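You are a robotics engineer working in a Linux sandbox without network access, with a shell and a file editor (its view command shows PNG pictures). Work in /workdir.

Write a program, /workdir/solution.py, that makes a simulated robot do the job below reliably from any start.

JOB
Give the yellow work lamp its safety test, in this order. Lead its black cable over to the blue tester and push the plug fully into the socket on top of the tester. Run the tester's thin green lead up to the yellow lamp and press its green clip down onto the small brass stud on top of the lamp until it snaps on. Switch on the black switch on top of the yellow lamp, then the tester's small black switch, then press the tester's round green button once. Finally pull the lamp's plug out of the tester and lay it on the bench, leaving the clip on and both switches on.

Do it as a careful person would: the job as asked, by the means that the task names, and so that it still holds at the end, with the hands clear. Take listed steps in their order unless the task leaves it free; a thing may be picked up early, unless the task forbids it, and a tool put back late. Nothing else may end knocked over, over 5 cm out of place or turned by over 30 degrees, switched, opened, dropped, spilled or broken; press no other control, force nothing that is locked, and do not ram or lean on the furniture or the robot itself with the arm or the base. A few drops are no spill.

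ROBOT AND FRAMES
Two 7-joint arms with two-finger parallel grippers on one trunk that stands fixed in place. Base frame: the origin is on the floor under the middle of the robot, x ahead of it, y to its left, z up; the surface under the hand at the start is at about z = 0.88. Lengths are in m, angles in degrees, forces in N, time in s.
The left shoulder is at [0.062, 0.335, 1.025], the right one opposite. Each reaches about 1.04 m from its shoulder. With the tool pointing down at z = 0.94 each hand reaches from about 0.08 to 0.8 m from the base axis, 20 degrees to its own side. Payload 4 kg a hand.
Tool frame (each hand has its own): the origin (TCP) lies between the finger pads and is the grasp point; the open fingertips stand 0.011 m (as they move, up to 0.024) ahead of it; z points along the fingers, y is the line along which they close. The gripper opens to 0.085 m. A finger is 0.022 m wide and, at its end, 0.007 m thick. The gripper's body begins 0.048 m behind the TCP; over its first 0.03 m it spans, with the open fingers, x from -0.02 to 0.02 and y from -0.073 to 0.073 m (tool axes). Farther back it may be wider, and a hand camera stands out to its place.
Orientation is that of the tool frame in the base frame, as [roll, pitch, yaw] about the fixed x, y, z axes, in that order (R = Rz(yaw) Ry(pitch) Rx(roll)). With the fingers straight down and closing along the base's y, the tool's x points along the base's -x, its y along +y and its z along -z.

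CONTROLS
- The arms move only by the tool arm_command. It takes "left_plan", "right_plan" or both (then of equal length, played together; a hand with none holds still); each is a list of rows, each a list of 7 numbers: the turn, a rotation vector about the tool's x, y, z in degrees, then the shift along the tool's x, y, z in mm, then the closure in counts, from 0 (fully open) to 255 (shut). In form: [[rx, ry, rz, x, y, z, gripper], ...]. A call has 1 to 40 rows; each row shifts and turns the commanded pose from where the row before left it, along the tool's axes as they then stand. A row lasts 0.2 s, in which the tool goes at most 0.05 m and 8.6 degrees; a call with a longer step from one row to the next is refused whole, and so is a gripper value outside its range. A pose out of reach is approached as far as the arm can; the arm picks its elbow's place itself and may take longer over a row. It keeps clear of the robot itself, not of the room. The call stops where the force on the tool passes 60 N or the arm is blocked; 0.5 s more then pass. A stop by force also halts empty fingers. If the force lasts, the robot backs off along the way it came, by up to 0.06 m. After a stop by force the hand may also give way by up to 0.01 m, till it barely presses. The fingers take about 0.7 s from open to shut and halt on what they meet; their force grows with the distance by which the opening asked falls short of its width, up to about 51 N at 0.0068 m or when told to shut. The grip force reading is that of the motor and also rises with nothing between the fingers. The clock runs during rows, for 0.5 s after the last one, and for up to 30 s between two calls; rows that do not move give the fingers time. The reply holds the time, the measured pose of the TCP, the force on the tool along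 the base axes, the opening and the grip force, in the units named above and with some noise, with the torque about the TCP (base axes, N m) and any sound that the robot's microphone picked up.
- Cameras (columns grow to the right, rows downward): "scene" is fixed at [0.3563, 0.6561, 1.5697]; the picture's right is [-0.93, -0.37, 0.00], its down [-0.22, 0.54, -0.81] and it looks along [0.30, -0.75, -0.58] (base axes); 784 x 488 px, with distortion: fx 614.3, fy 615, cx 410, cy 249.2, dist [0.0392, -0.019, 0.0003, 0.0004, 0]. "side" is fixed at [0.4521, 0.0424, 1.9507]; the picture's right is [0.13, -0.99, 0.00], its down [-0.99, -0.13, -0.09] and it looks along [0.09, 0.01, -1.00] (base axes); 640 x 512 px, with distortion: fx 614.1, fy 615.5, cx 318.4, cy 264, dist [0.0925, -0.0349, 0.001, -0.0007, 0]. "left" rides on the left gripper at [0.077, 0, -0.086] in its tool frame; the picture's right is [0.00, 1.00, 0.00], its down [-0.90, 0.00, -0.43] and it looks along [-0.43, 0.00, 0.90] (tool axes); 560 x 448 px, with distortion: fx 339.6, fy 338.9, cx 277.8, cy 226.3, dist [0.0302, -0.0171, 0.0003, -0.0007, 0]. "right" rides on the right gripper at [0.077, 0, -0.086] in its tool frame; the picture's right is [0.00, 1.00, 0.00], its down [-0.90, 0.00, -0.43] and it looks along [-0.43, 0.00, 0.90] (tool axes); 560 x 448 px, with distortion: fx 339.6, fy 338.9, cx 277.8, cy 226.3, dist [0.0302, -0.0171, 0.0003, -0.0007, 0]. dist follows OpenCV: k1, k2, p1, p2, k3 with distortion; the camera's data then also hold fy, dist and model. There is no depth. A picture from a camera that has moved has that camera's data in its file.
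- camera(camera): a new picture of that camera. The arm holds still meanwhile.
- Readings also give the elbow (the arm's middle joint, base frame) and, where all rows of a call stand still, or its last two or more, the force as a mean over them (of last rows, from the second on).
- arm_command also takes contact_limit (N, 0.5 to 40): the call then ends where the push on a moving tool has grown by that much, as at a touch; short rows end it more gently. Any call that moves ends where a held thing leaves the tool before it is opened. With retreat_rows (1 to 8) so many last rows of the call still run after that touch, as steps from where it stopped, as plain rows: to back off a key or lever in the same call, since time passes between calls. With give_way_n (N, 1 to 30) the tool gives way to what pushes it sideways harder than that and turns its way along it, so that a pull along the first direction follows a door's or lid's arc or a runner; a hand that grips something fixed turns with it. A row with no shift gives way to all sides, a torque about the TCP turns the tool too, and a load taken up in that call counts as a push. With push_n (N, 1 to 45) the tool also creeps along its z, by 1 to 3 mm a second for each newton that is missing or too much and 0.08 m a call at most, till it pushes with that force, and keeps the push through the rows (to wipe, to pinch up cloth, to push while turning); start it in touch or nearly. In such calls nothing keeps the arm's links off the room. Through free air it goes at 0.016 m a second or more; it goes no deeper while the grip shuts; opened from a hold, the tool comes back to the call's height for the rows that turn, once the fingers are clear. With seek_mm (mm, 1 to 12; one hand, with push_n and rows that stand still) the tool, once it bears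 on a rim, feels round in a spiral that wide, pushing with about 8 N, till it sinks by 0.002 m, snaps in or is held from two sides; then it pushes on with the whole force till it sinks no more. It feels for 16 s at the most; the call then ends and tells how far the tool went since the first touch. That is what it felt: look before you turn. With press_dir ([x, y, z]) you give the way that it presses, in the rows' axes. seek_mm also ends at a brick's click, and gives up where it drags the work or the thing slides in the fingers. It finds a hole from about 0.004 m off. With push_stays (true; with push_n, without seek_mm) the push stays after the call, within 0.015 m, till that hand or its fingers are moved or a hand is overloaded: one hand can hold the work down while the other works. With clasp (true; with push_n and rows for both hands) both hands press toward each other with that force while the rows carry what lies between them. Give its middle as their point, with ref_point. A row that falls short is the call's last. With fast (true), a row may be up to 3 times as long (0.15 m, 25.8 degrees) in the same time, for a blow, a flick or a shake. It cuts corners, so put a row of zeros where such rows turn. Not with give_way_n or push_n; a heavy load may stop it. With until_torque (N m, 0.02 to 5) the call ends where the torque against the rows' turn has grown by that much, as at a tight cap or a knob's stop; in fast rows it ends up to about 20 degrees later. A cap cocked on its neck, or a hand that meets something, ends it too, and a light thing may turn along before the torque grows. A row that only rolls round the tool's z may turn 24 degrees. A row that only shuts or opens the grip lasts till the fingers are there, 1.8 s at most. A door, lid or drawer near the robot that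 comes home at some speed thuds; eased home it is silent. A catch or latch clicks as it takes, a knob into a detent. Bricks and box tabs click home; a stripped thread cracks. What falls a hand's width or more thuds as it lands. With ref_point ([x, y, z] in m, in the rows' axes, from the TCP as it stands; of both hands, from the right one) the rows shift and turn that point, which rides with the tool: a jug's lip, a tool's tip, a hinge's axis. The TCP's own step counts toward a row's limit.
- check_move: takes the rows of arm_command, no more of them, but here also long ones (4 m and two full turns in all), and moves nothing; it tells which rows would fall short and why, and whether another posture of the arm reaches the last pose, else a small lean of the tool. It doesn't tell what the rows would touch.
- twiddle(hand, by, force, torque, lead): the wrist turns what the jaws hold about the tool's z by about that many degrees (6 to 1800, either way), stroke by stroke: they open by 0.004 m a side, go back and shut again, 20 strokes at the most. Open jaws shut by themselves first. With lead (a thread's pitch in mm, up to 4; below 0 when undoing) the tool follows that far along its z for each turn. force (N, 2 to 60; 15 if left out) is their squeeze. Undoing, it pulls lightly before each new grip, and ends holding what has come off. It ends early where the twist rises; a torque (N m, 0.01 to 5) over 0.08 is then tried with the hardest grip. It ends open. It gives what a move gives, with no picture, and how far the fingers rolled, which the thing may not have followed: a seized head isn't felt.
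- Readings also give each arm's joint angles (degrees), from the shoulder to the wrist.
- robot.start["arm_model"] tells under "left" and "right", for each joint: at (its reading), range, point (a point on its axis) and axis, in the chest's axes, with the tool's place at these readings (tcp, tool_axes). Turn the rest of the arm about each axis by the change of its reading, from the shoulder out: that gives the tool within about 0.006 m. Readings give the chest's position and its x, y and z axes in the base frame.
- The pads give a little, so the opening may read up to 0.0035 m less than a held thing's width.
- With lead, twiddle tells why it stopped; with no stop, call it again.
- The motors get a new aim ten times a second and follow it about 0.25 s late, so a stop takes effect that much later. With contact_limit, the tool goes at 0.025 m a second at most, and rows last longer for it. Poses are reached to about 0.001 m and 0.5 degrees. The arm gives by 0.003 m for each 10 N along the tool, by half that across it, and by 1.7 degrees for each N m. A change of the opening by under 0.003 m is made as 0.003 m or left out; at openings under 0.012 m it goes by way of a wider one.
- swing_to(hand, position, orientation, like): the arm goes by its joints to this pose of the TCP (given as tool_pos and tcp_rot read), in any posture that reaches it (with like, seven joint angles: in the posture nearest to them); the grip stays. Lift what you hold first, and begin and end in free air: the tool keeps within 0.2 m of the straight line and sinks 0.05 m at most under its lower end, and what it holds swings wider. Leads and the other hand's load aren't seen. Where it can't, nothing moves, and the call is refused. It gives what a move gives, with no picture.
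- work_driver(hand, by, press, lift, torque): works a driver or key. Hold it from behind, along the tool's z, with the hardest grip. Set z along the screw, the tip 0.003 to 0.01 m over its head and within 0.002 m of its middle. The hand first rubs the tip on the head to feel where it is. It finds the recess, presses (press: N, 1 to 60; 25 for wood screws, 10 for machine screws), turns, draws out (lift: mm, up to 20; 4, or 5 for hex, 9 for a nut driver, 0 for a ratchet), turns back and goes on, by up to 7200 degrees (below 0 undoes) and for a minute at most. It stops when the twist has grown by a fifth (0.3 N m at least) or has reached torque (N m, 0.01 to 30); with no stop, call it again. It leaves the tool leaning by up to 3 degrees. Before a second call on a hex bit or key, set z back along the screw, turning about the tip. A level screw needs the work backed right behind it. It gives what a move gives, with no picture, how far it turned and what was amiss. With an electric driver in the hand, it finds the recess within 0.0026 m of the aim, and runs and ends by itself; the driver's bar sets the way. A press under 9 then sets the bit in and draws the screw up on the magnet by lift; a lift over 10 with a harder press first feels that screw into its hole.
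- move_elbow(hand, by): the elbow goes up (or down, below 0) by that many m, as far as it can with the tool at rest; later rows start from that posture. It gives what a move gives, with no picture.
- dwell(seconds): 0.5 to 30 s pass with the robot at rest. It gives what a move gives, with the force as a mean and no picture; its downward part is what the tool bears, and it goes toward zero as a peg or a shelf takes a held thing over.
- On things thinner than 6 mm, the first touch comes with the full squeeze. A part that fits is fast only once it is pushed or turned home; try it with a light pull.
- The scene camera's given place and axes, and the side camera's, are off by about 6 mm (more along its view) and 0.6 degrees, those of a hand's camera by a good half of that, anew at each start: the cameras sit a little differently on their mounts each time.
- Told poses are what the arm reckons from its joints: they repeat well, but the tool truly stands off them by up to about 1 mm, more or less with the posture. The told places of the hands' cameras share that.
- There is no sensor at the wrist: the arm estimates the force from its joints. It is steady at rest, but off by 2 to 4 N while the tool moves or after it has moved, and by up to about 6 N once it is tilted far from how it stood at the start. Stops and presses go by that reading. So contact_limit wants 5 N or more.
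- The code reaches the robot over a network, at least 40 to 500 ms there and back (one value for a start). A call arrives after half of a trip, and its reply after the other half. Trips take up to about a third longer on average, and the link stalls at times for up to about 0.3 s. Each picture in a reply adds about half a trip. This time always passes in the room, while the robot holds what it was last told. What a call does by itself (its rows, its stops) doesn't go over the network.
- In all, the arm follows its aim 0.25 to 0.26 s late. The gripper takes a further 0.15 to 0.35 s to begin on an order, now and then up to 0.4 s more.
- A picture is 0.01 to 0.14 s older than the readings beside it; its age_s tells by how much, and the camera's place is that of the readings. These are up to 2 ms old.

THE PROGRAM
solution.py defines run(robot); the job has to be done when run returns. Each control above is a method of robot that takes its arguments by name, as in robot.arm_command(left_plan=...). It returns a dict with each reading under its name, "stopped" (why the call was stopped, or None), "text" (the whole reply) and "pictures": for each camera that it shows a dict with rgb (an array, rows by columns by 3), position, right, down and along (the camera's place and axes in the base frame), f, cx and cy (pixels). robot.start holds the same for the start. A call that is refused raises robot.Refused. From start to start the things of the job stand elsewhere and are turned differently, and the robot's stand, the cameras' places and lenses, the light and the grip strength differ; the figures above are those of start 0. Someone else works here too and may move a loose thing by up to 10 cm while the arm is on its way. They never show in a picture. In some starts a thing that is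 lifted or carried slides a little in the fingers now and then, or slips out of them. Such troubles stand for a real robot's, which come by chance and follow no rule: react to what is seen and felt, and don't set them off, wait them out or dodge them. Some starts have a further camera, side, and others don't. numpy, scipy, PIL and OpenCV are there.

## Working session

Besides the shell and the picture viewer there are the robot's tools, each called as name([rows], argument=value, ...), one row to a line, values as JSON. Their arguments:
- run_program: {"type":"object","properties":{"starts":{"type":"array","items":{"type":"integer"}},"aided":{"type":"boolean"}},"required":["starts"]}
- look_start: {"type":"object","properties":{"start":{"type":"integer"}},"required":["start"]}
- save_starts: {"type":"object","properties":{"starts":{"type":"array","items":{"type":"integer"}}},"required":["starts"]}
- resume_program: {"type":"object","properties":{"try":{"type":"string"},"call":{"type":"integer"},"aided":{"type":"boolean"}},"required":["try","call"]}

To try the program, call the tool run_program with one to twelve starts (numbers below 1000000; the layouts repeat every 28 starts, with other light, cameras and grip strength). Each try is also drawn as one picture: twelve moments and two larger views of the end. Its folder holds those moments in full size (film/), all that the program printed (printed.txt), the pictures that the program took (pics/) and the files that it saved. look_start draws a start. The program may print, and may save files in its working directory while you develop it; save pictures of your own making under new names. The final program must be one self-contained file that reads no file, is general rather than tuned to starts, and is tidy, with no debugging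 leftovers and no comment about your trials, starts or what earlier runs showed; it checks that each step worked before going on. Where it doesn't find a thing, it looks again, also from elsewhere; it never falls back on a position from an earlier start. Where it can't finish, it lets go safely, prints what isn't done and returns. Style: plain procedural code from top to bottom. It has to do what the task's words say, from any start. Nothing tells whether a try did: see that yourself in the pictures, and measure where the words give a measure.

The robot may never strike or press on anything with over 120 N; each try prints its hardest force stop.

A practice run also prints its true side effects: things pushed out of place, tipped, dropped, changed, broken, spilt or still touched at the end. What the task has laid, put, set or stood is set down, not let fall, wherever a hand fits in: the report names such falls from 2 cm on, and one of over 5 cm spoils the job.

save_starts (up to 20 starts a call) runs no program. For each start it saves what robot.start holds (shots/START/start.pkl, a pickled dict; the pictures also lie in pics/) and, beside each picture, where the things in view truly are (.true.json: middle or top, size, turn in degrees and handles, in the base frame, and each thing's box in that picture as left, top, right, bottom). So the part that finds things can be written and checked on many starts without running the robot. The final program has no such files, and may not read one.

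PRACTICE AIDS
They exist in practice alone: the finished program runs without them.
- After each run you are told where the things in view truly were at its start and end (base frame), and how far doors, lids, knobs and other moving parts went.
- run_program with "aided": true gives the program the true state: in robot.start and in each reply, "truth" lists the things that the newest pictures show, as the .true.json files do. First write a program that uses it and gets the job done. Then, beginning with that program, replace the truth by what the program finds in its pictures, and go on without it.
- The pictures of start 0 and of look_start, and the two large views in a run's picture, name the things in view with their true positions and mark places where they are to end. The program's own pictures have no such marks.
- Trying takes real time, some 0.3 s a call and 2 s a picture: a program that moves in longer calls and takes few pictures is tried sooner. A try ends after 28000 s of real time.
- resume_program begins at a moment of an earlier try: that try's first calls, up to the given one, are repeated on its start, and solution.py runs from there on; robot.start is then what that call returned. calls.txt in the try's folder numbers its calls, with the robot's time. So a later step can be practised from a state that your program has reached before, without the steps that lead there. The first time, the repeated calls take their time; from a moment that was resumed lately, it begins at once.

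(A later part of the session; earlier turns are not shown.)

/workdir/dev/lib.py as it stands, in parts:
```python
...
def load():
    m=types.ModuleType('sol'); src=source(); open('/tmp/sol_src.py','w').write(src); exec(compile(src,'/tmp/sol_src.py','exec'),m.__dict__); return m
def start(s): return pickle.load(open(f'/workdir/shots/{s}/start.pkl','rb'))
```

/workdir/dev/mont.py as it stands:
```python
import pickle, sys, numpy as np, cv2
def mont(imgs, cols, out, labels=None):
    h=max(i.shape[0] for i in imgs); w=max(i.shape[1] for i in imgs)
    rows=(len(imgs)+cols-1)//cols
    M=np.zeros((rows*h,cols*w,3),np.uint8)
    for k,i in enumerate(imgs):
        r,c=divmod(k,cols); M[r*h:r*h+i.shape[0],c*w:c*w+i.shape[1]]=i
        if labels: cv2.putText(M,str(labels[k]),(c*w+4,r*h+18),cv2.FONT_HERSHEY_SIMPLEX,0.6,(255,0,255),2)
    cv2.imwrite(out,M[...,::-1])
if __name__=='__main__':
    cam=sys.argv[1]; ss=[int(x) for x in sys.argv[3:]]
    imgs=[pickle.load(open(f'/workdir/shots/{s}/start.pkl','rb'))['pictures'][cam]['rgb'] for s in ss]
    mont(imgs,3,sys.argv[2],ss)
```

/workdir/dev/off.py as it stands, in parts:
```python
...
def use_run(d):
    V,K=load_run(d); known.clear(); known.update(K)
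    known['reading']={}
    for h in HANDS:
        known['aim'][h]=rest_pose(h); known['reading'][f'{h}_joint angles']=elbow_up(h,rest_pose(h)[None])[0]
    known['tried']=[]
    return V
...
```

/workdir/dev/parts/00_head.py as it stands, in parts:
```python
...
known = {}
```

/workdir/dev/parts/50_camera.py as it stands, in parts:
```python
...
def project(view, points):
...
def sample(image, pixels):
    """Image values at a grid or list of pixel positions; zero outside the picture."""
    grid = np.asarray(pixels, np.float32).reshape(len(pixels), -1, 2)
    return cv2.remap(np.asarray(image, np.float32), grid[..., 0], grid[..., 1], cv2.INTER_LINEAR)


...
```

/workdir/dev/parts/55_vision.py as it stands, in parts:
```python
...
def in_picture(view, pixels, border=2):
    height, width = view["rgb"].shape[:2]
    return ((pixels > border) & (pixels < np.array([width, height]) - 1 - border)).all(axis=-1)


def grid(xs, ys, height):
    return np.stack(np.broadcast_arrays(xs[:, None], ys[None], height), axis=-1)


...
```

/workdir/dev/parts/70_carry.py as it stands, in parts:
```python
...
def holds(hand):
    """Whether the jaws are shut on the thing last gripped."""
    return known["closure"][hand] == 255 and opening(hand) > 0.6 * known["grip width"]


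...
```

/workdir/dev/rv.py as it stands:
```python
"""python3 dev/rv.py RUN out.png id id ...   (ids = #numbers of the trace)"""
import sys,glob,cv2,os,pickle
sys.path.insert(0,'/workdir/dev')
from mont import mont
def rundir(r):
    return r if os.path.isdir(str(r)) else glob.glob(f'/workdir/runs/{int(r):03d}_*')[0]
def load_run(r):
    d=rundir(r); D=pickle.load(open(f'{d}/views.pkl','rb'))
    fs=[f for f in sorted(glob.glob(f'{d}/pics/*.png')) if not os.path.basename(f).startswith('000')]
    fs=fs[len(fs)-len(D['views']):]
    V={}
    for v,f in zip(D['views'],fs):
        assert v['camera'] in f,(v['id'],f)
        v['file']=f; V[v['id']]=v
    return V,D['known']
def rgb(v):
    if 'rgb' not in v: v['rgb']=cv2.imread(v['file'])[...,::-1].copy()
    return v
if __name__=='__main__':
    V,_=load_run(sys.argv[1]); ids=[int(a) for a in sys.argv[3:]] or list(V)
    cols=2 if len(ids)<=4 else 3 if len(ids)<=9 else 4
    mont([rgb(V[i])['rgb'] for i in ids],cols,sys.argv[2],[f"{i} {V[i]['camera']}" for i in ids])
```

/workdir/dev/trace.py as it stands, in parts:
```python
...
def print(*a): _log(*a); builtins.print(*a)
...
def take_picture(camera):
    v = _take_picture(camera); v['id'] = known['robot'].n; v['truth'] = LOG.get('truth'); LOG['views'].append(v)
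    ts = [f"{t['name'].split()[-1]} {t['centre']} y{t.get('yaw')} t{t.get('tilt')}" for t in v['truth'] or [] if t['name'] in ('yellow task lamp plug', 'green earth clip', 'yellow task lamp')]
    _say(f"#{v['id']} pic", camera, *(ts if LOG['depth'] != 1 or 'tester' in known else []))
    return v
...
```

View /tmp/a.png

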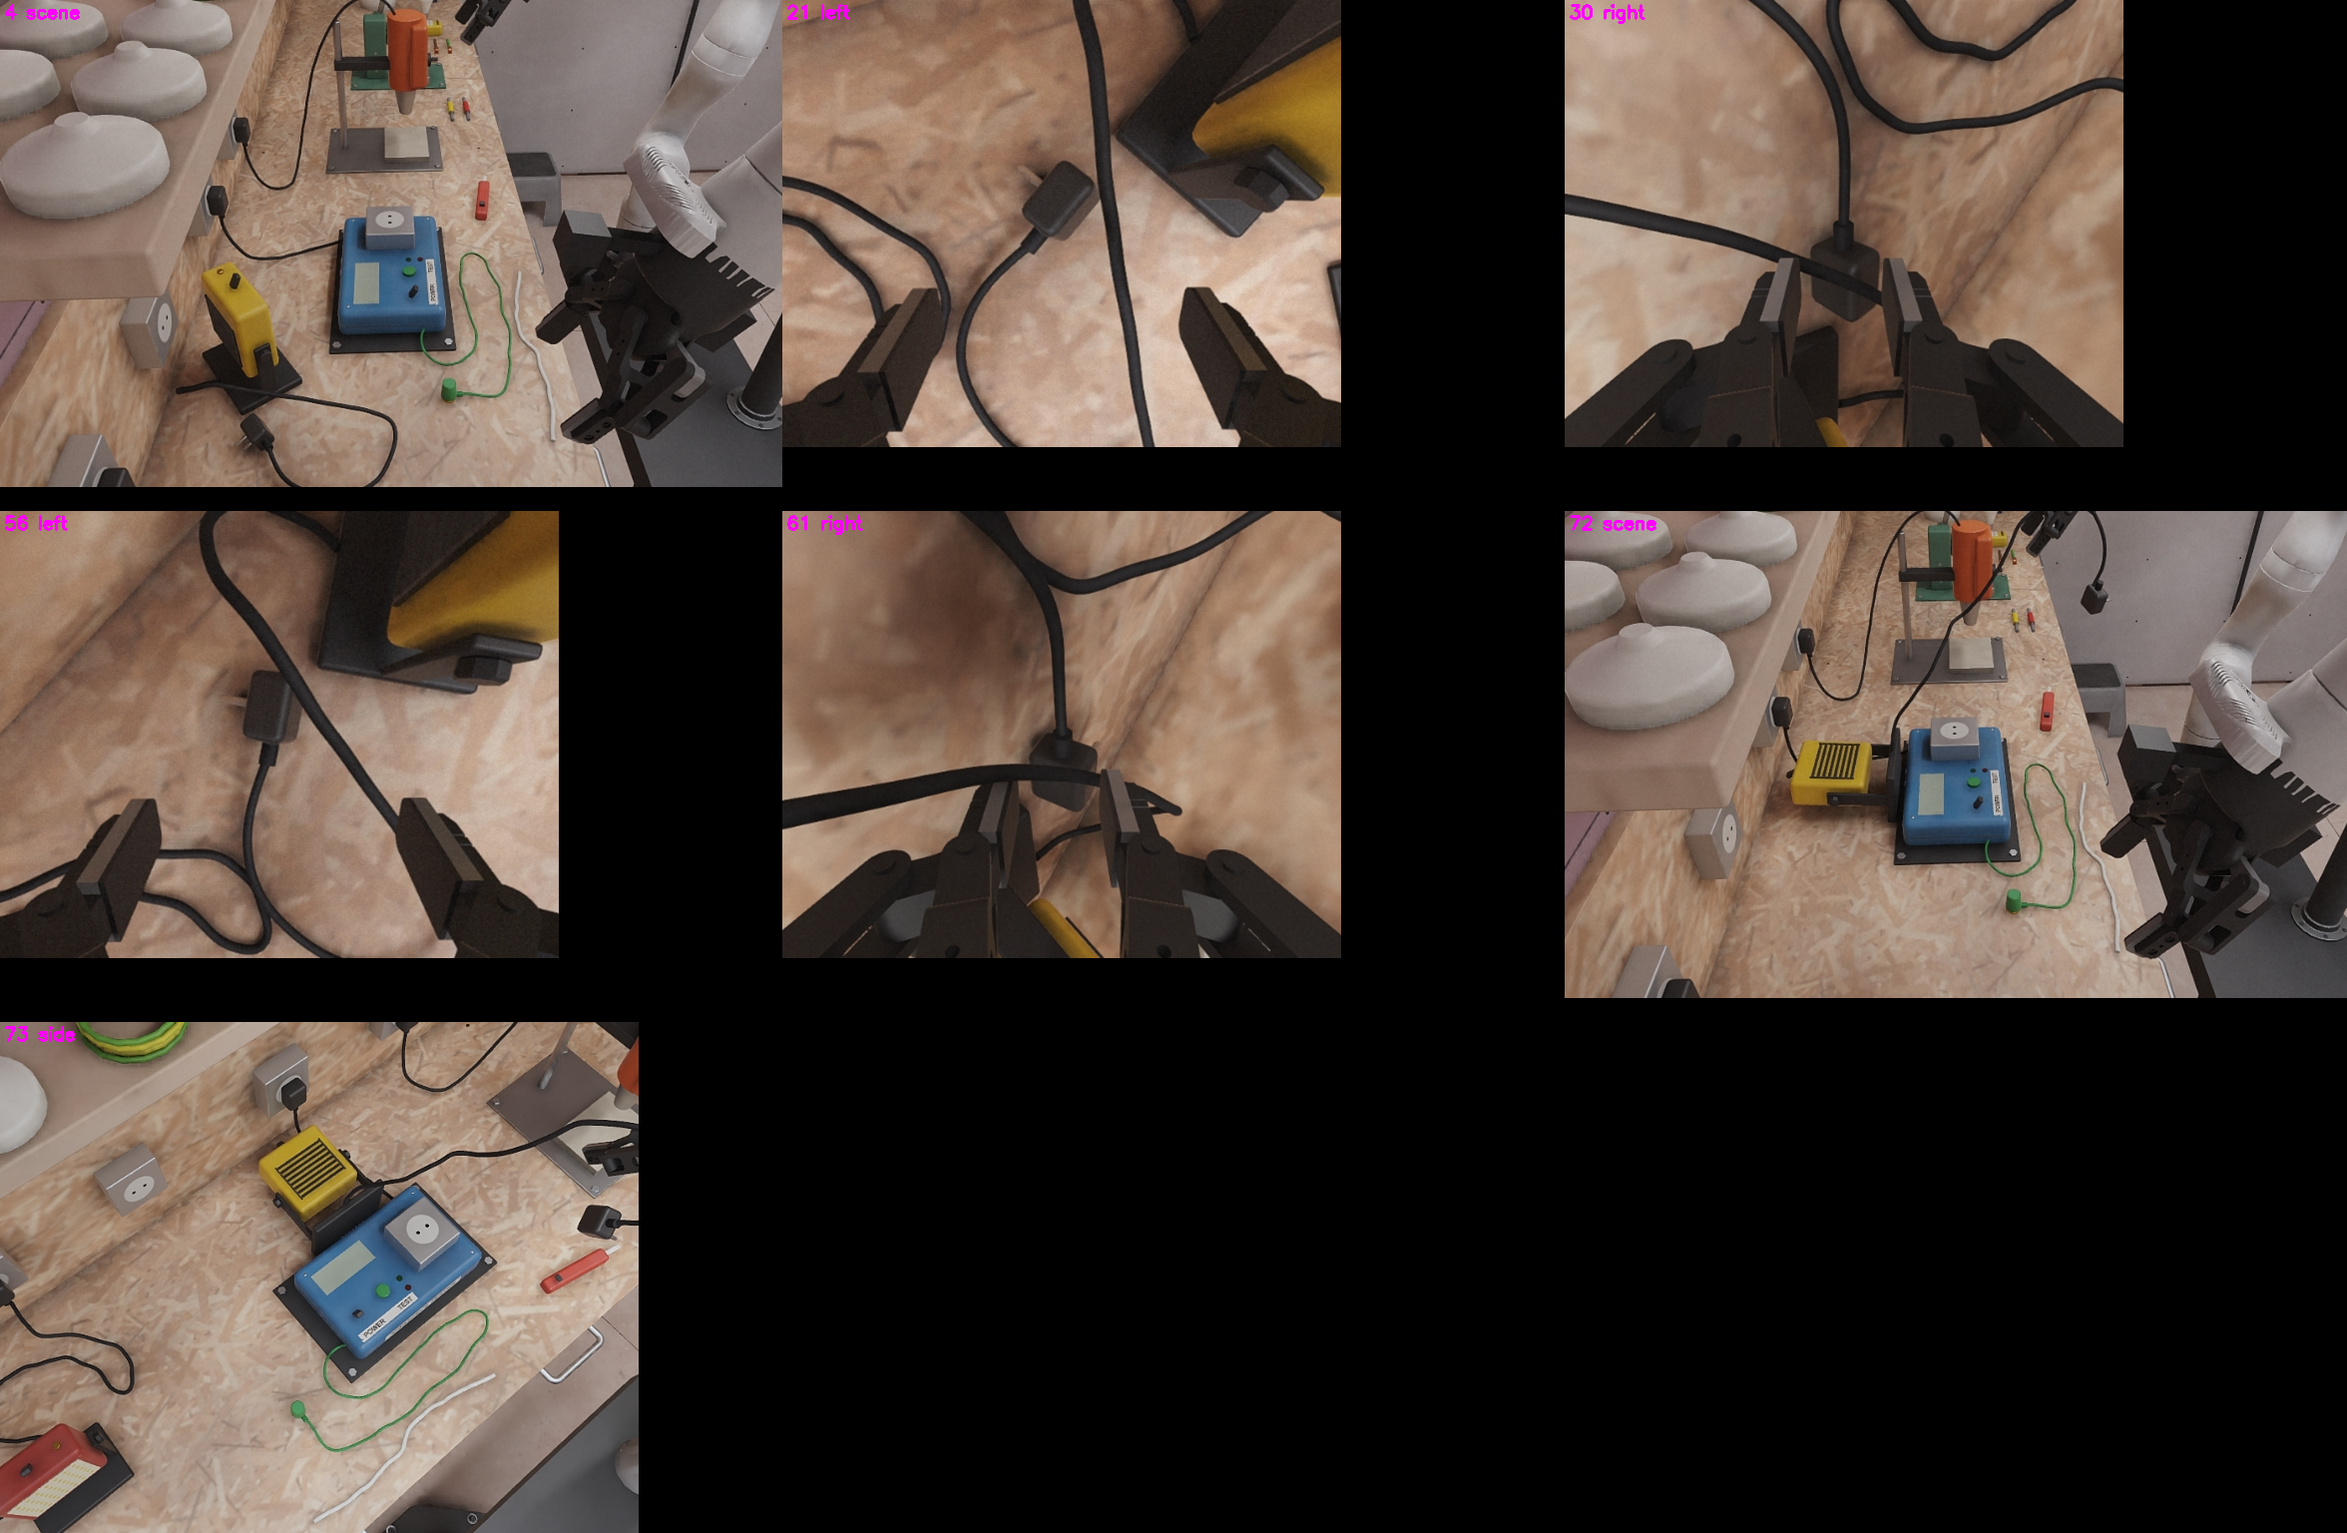

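```bash
cd /workdir; python3 dev/rv.py runs/017_start20 /tmp/a.png 76 79 81 89 92 75
```

```text
(no output)
```

View /tmp/a.png

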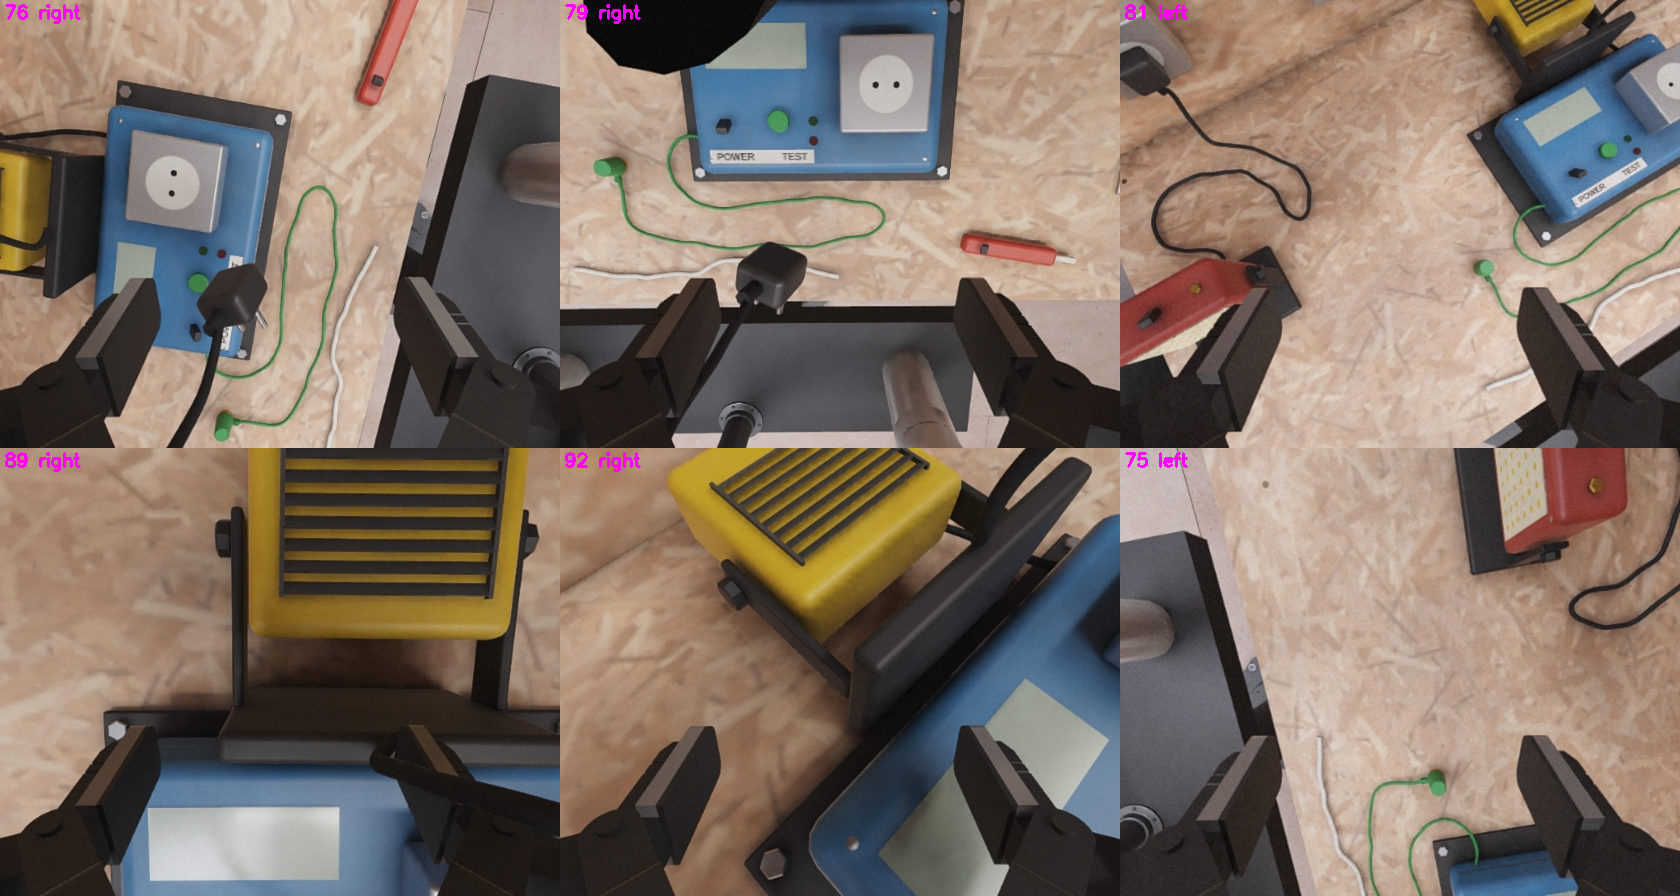

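```bash
cd /workdir; cat dev/off.py; ls runs | tr '\n' ' '; ls shots/4 shots/4/pics; python3 -c "
import pickle
s=pickle.load(open('shots/4/start.pkl','rb'))
for h in ('left','right'): print(s['arm_model'][h]['range'])
"
```

```text
import sys,os,pickle; sys.path.insert(0,'/workdir/dev')
import numpy as np
from rv import load_run, rgb
src=''.join(open('/workdir/dev/parts/'+f).read() for f in sorted(os.listdir('/workdir/dev/parts')) if f.endswith('.py')); exec(src)
def use_run(d):
    V,K=load_run(d); known.clear(); known.update(K)
    known['reading']={}
    for h in HANDS:
        known['aim'][h]=rest_pose(h); known['reading'][f'{h}_joint angles']=elbow_up(h,rest_pose(h)[None])[0]
    known['tried']=[]
    return V
def short(x): return f"[{np.round(x[:3, 3] * 1000, 1).tolist()} {np.round(Rotation.from_matrix(x[:3, :3]).as_euler('xyz', degrees=True), 1).tolist()}]"
def why(hand,pose,width,leave=()):
    q=elbow_up(hand,pose[None]); tool,p,_=arm_chain(hand,q); c,r=arm_balls(tool,p,width)
    best=min(((box_distance(b,c)[0]-r).min(),n,int((box_distance(b,c)[0]-r).argmin())) for n,b in named_boxes().items() if n not in leave)
    return f"wrist {np.linalg.norm(pose[:3,3]-WRIST_TO_TCP*pose[:3,2]-shoulder(hand)):.3f} q {np.round(q[0]).astype(int).tolist()} room {best[0]:.3f} {best[1]} ball {best[2]}"
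def overlay(vs,name,poses,out,size=70,z=4):
    rows=[]
    for v in vs:
        c=project(v,poses[0][:3,3]).astype(int); ims=[]
        for im in (v['rgb'],np.repeat((np.clip(tone(v,SHAPES[name][0]),0,1)*255).astype(np.uint8)[...,None],3,2)):
            im=cv2.copyMakeBorder(im,size,size,size,size,0)[c[1]:c[1]+2*size,c[0]:c[0]+2*size]; im=cv2.resize(im,None,fx=z,fy=z,interpolation=cv2.INTER_CUBIC)
            for p,col in zip(poses,((255,0,0),(0,255,0),(0,128,255))):
                pts,_=outline(v,SHAPES[name][1],p,3.0)
                for q in project(v,placed(p,pts)): cv2.circle(im,tuple(((q-c+size+0.5)*z).astype(int)),2,col,-1)
            ims.append(im)
        rows.append(np.vstack(ims))
    cv2.imwrite(out,np.hstack(rows)[...,::-1])
003_start0 004_start0 005_start17 006_start17 007_start17 008_start0 009_start0 010_start0 011_start17 012_start0 012_start1 012_start15 012_start23 013_start1 013_start13 013_start15 013_start18 013_start19 013_start20 013_start21 013_start23 013_start26 013_start27 013_start3 013_start8 014_start1 015_start1 016_start1 016_start15 016_start19 016_start2 016_start20 016_start3 016_start4 016_start5 016_start6 016_start7 016_start8 016_start9 017_start10 017_start11 017_start12 017_start14 017_start16 017_start19 017_start20 017_start22 017_start24 017_start25 017_start4 017_start7 shots/4:
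pics
start.pkl

shots/4/pics:
000_left.json
000_left.png
000_left.true.json
000_right.json
000_right.png
000_right.true.json
000_scene.json
000_scene.png
000_scene.true.json
000_side.json
000_side.png
000_side.true.json
[[-175.0, 175.0], [-126.0, 126.0], [-175.0, 175.0], [2.0, 145.0], [-175.0, 175.0], [-117.0, 117.0], [-175.0, 175.0]]
[[-175.0, 175.0], [-126.0, 126.0], [-175.0, 175.0], [2.0, 145.0], [-175.0, 175.0], [-117.0, 117.0], [-175.0, 175.0]]
```

```bash
cd /workdir; cat > /tmp/lay.py <<'EOF'
exec(open('/workdir/dev/off.py').read())
import glob,re
best={}
for d in sorted(glob.glob('/workdir/runs/0[01]*_start*')):
    if os.path.exists(d+'/views.pkl'):
        s=int(d.split('start')[1])
        if any(k in d for k in ('005','006','007','009','010','011','014','015')): continue
        best[s]=d
print(sorted(best))
pickle.dump(best,open('/tmp/best.pkl','wb'))
ims=[]
xs=np.arange(0.95,0.40,-0.00125); ys=np.arange(0.45,-0.25,-0.00125)
for s in sorted(best):
    V=use_run(best[s]); vs=[v for v in V.values()][:10]
    vs=[v for v in vs if v['camera']=='left'][:4]
    pts=grid(xs,ys,0.885)
    out=np.zeros((len(xs),len(ys),3),np.uint8); done=np.zeros(out.shape[:2],bool)
    for v in [vs[1],vs[2],vs[3]]:
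        rgb(v); px=project(v,pts); ok=in_picture(v,px)&((px[...,1]<v['cy']+55)|(np.abs(px[...,0]-v['cx'])<100))&~done
        im=sample(v['rgb'],px); out[ok]=im[ok]; done|=ok
    cv2.putText(out,str(s),(5,25),0,0.9,(255,255,0),2)
    ims.append(out)
for k in range(0,len(ims),16):
    part=ims[k:k+16]; part+= [np.zeros_like(ims[0])]*(-len(part)%4)
    cv2.imwrite(f'/tmp/lay{k//16}.png',np.vstack([np.hstack(part[i:i+4]) for i in range(0,len(part),4)])[...,::-1])
EOF
python3 /tmp/lay.py
```

```text
[0, 1, 2, 3, 4, 5, 6, 7, 8, 9, 10, 11, 12, 13, 14, 15, 16, 18, 19, 20, 21, 22, 23, 24, 25, 26, 27]
```

View /tmp/lay0.png

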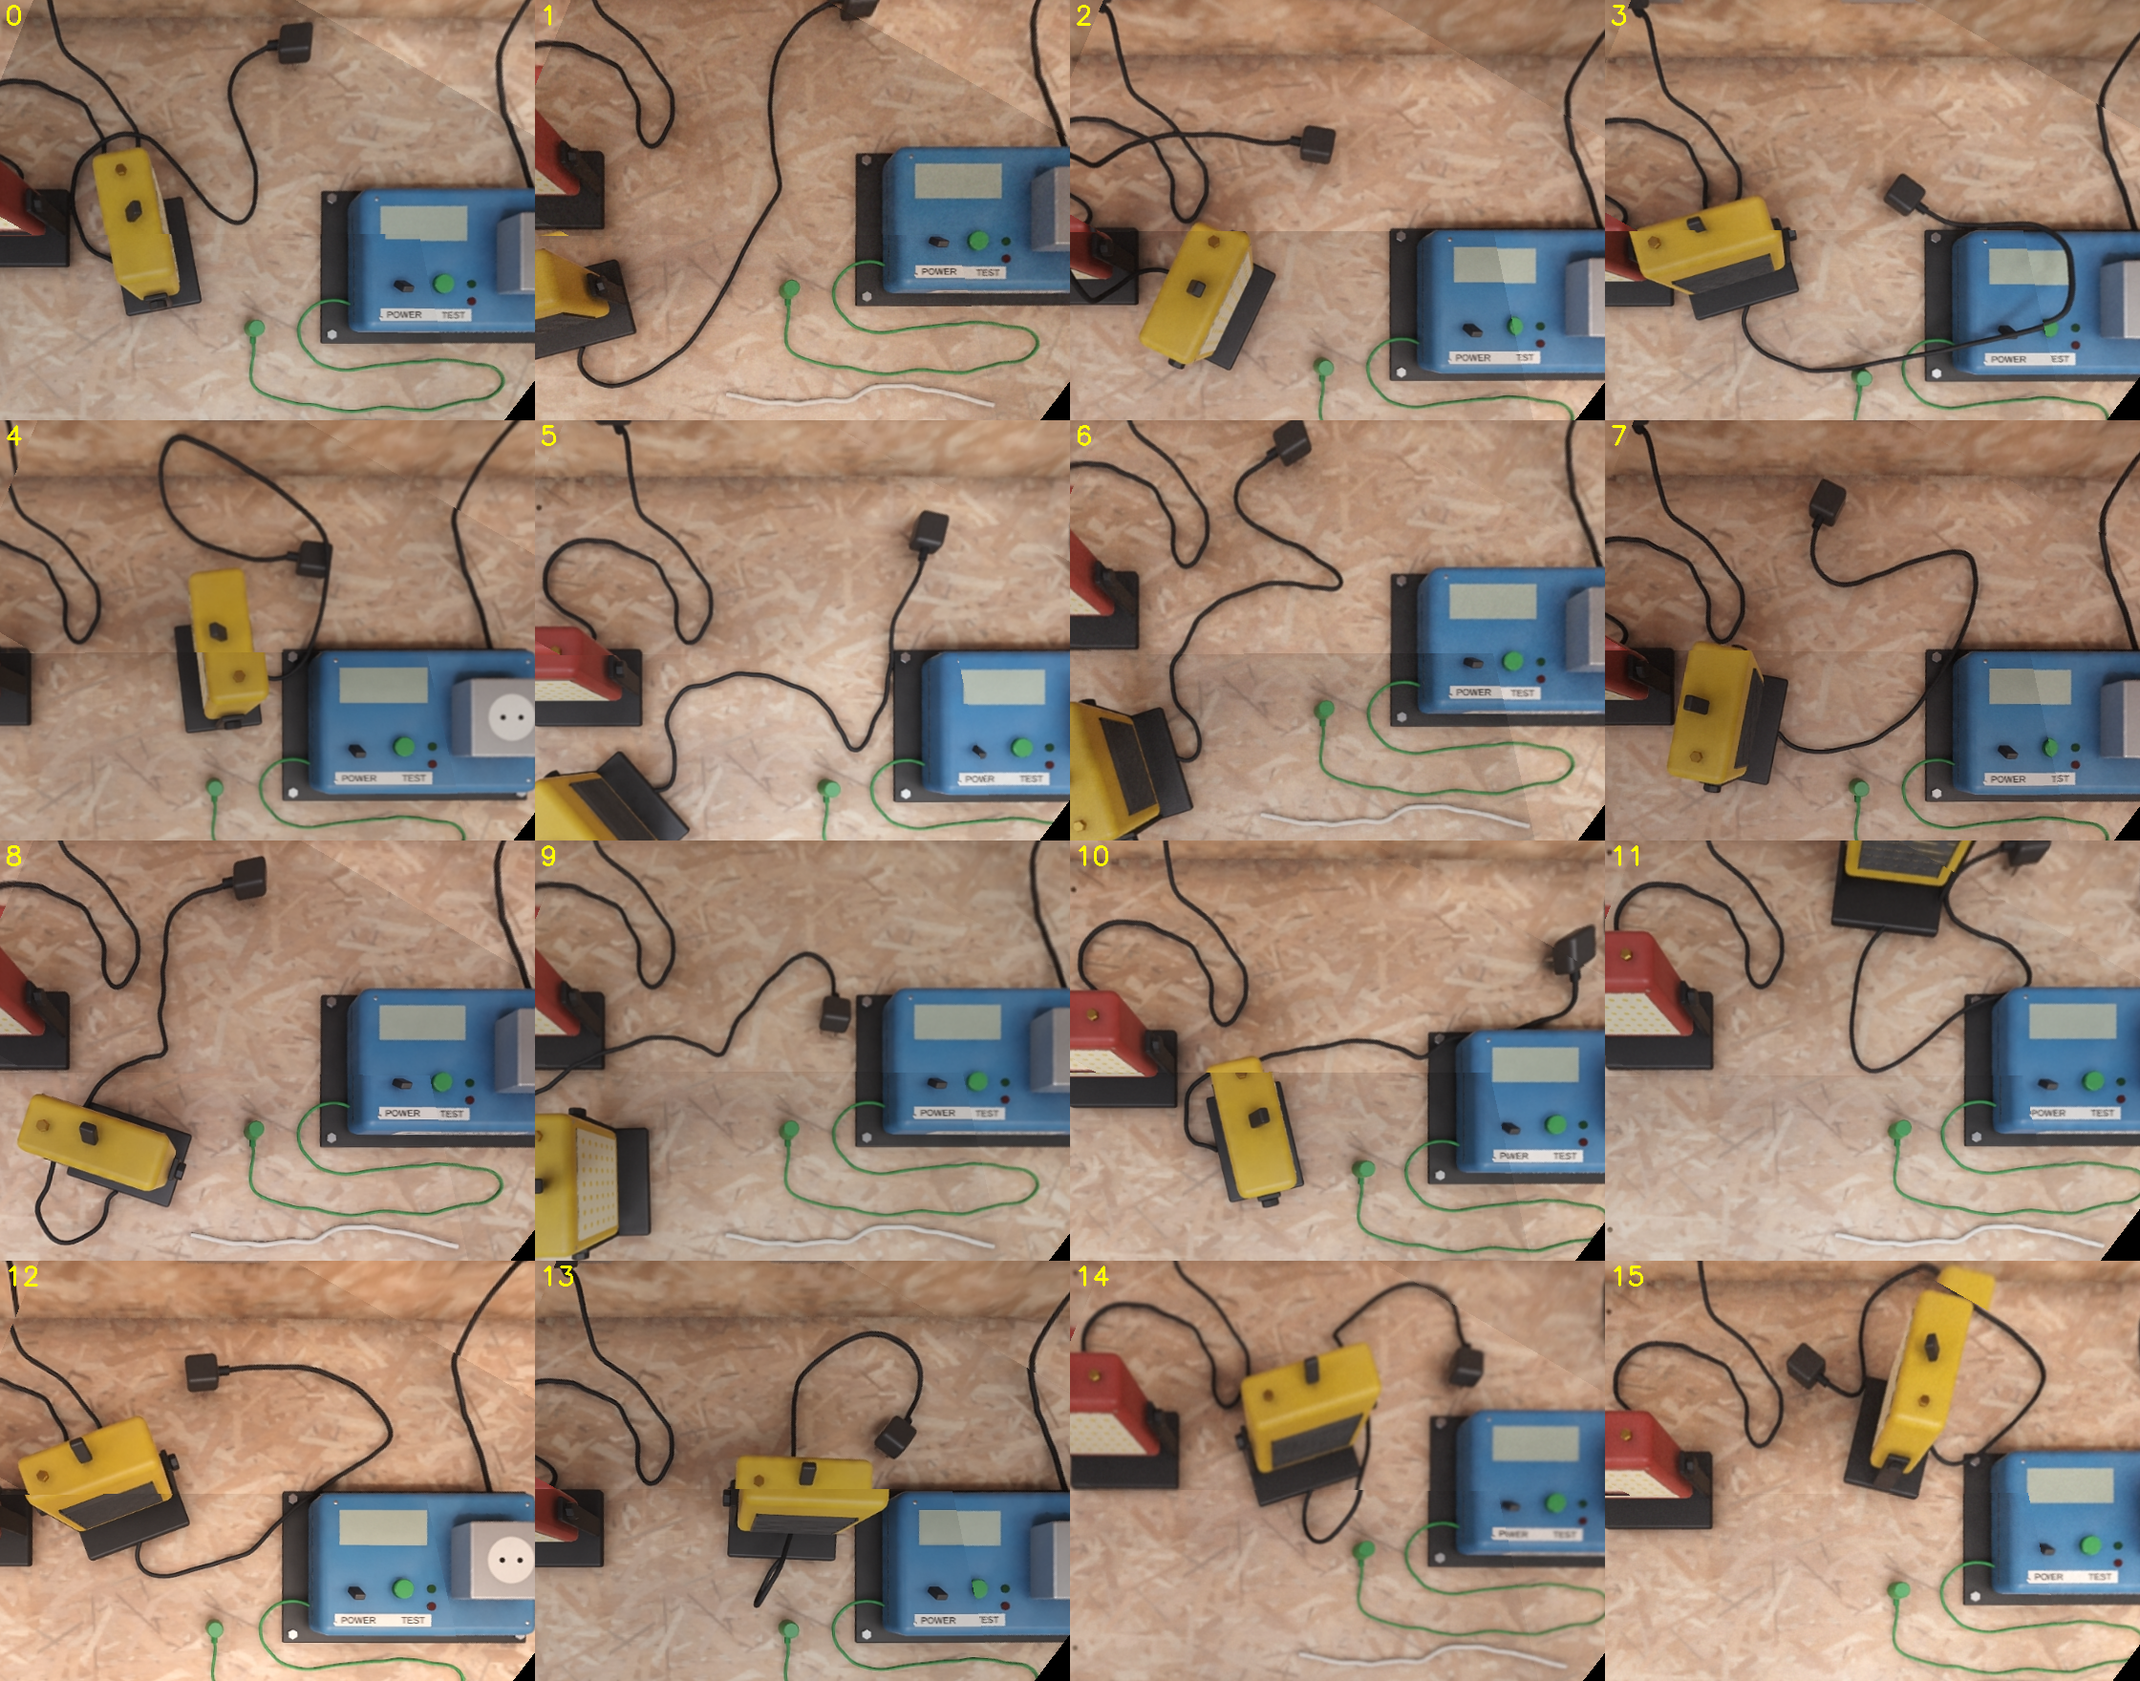

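View /tmp/lay1.png

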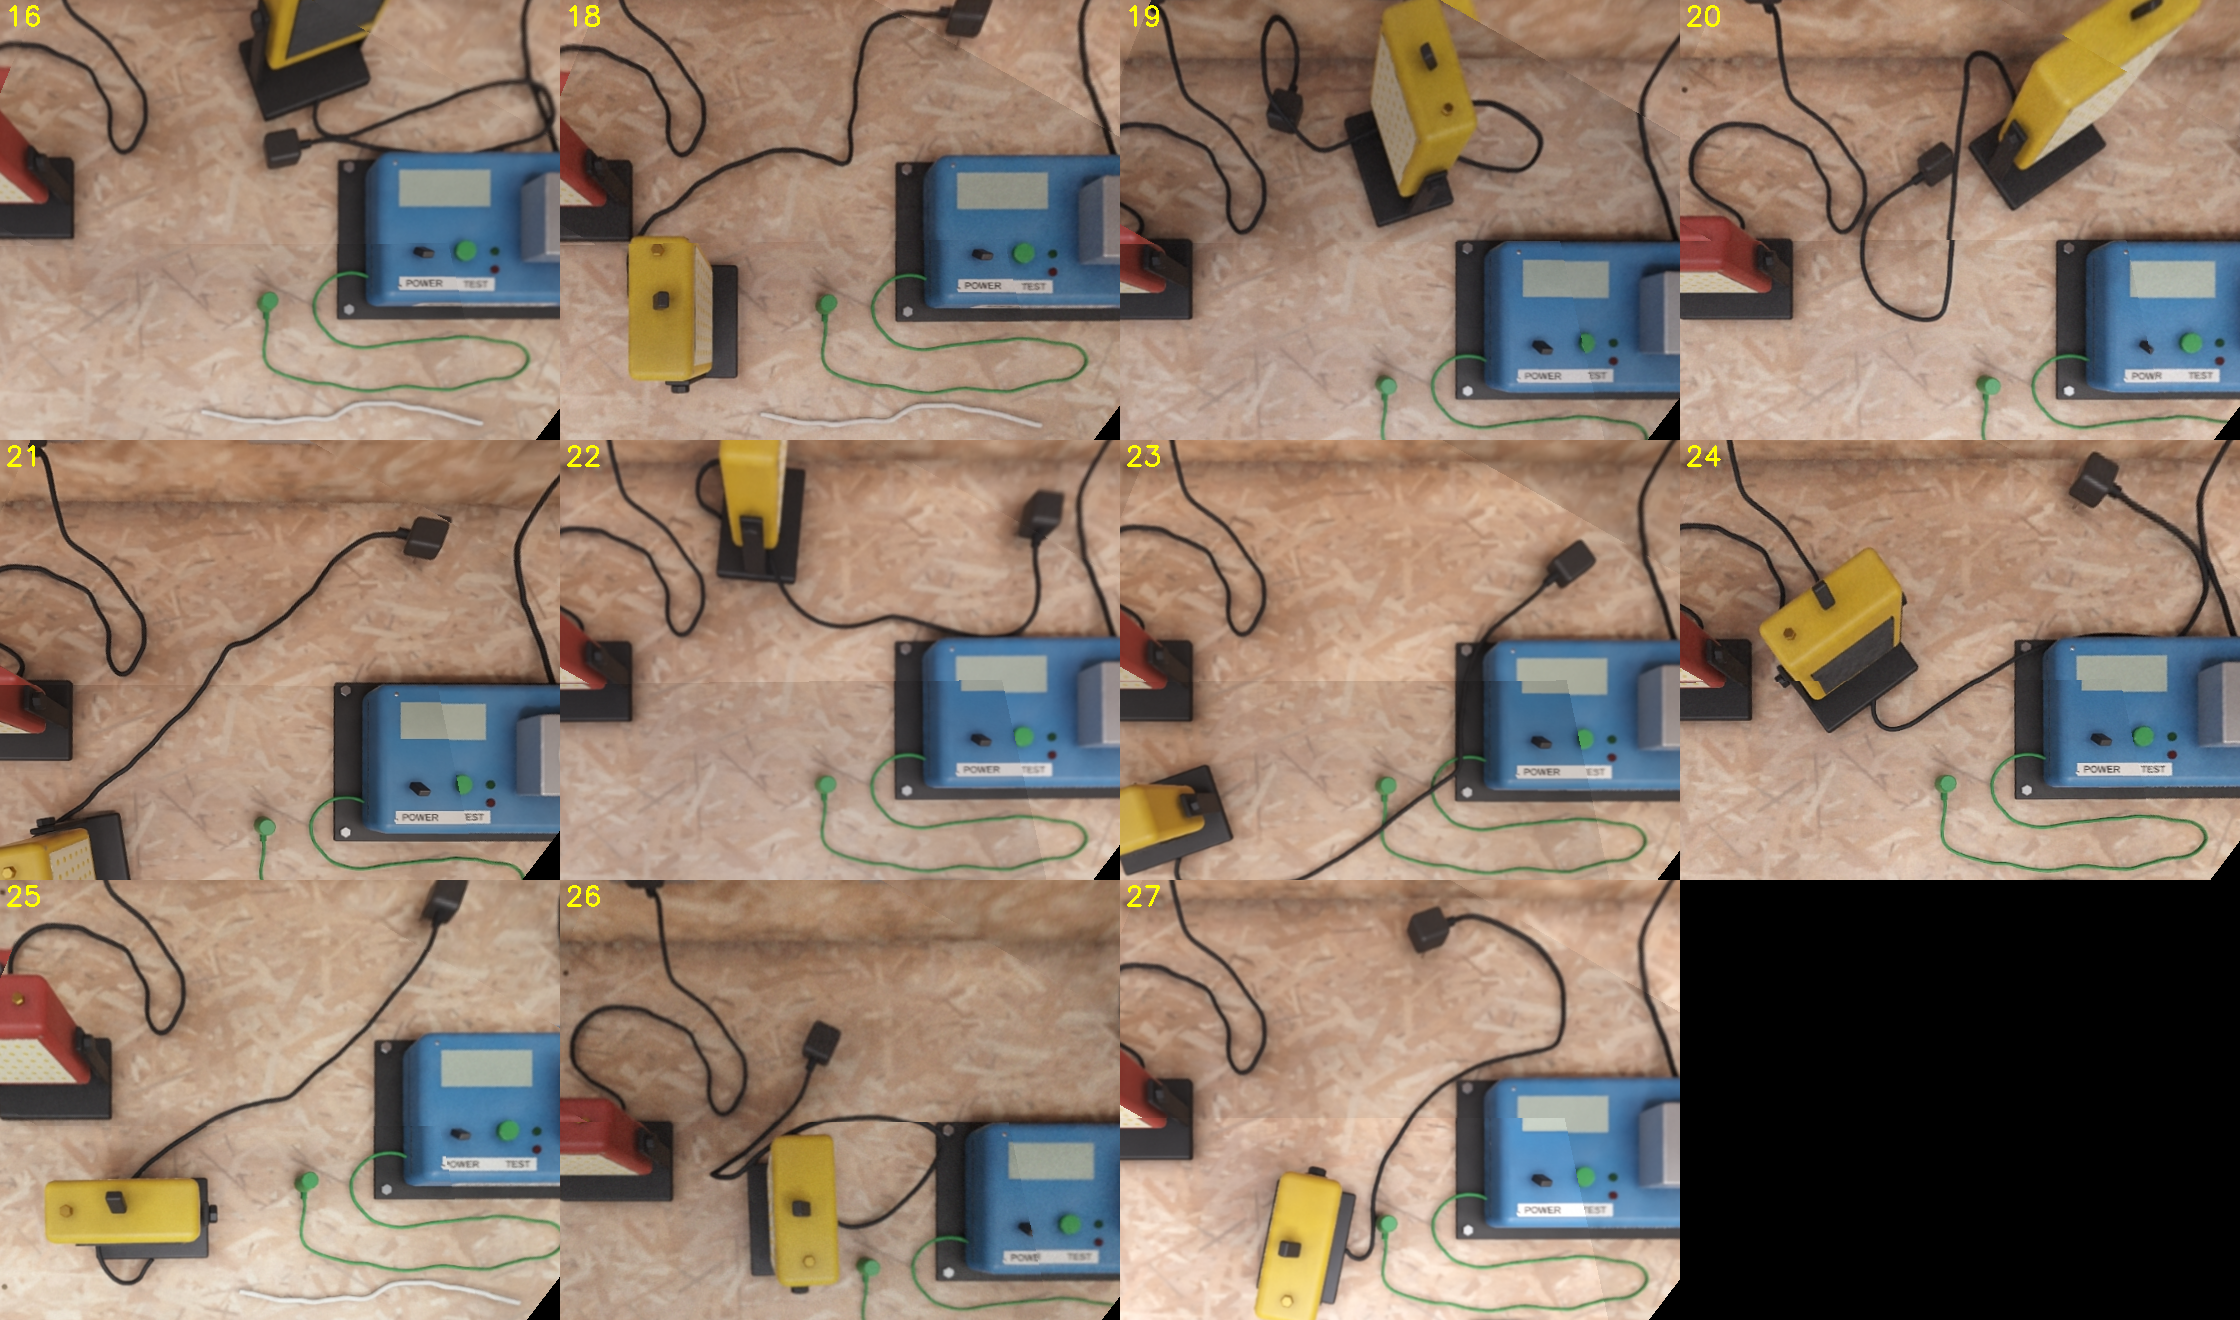

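```bash
cd /workdir; cat dev/build.sh; cat > dev/x_film.py <<'EOF'


# ---- development: film the cable while the plug is held
_send = send
def _snap():
    for c in known["fixed cameras"]: take_picture(c)
def send(hand, rows, **options):
    if options or known.get("held") != "plug" or not (holds(hand) or known.get("was")):
        known["was"] = False
        return _send(hand, rows, **options)
    known["was"] = holds(hand) or len(rows) == 1
    n = max(1, round(len(rows) / 5))
    for part in np.array_split(np.array(rows), n):
        if not _send(hand, list(part)): return False
        if len(rows) > 3: _snap()
    return True
def clip_on(): return False
EOF
dev/build.sh dev/trace.py dev/x_film.py; grep -ah "pic" runs/01[2367]_*/trace.txt | grep -ao "lamp \[[^]]*\] y[-0-9.]* t[0-9]*" | awk '{print $NF}' | sort | uniq -c | sort -k2.2n | tr '\n' ' '; for d in runs/01[2367]_*; do m=$(grep -ao "lamp \[[^]]*\] y[-0-9.]* t[0-9]*" $d/trace.txt | awk '{print substr($NF,2)}' | sort -n | tail -1); [ "$m" -gt 1 ] && echo $d $m; done
```

```text
#!/bin/bash
cd /workdir
cat dev/parts/*.py "$@" > solution.py
python3 -m py_compile solution.py && wc -l solution.py
1897 solution.py
      1 t4       1 t88       2 t15       2 t18      35 t97      84 t14     224 t87    1219 t0 runs/013_start3 97
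runs/016_start8 4
runs/017_start20 88
runs/017_start4 18grep: runs/012_start0/trace.txt: No such file or directory
bash: [: : integer expected
grep: runs/012_start1/trace.txt: No such file or directory
bash: [: : integer expected
grep: runs/012_start15/trace.txt: No such file or directory
bash: [: : integer expected
grep: runs/012_start23/trace.txt: No such file or directory
bash: [: : integer expected
```

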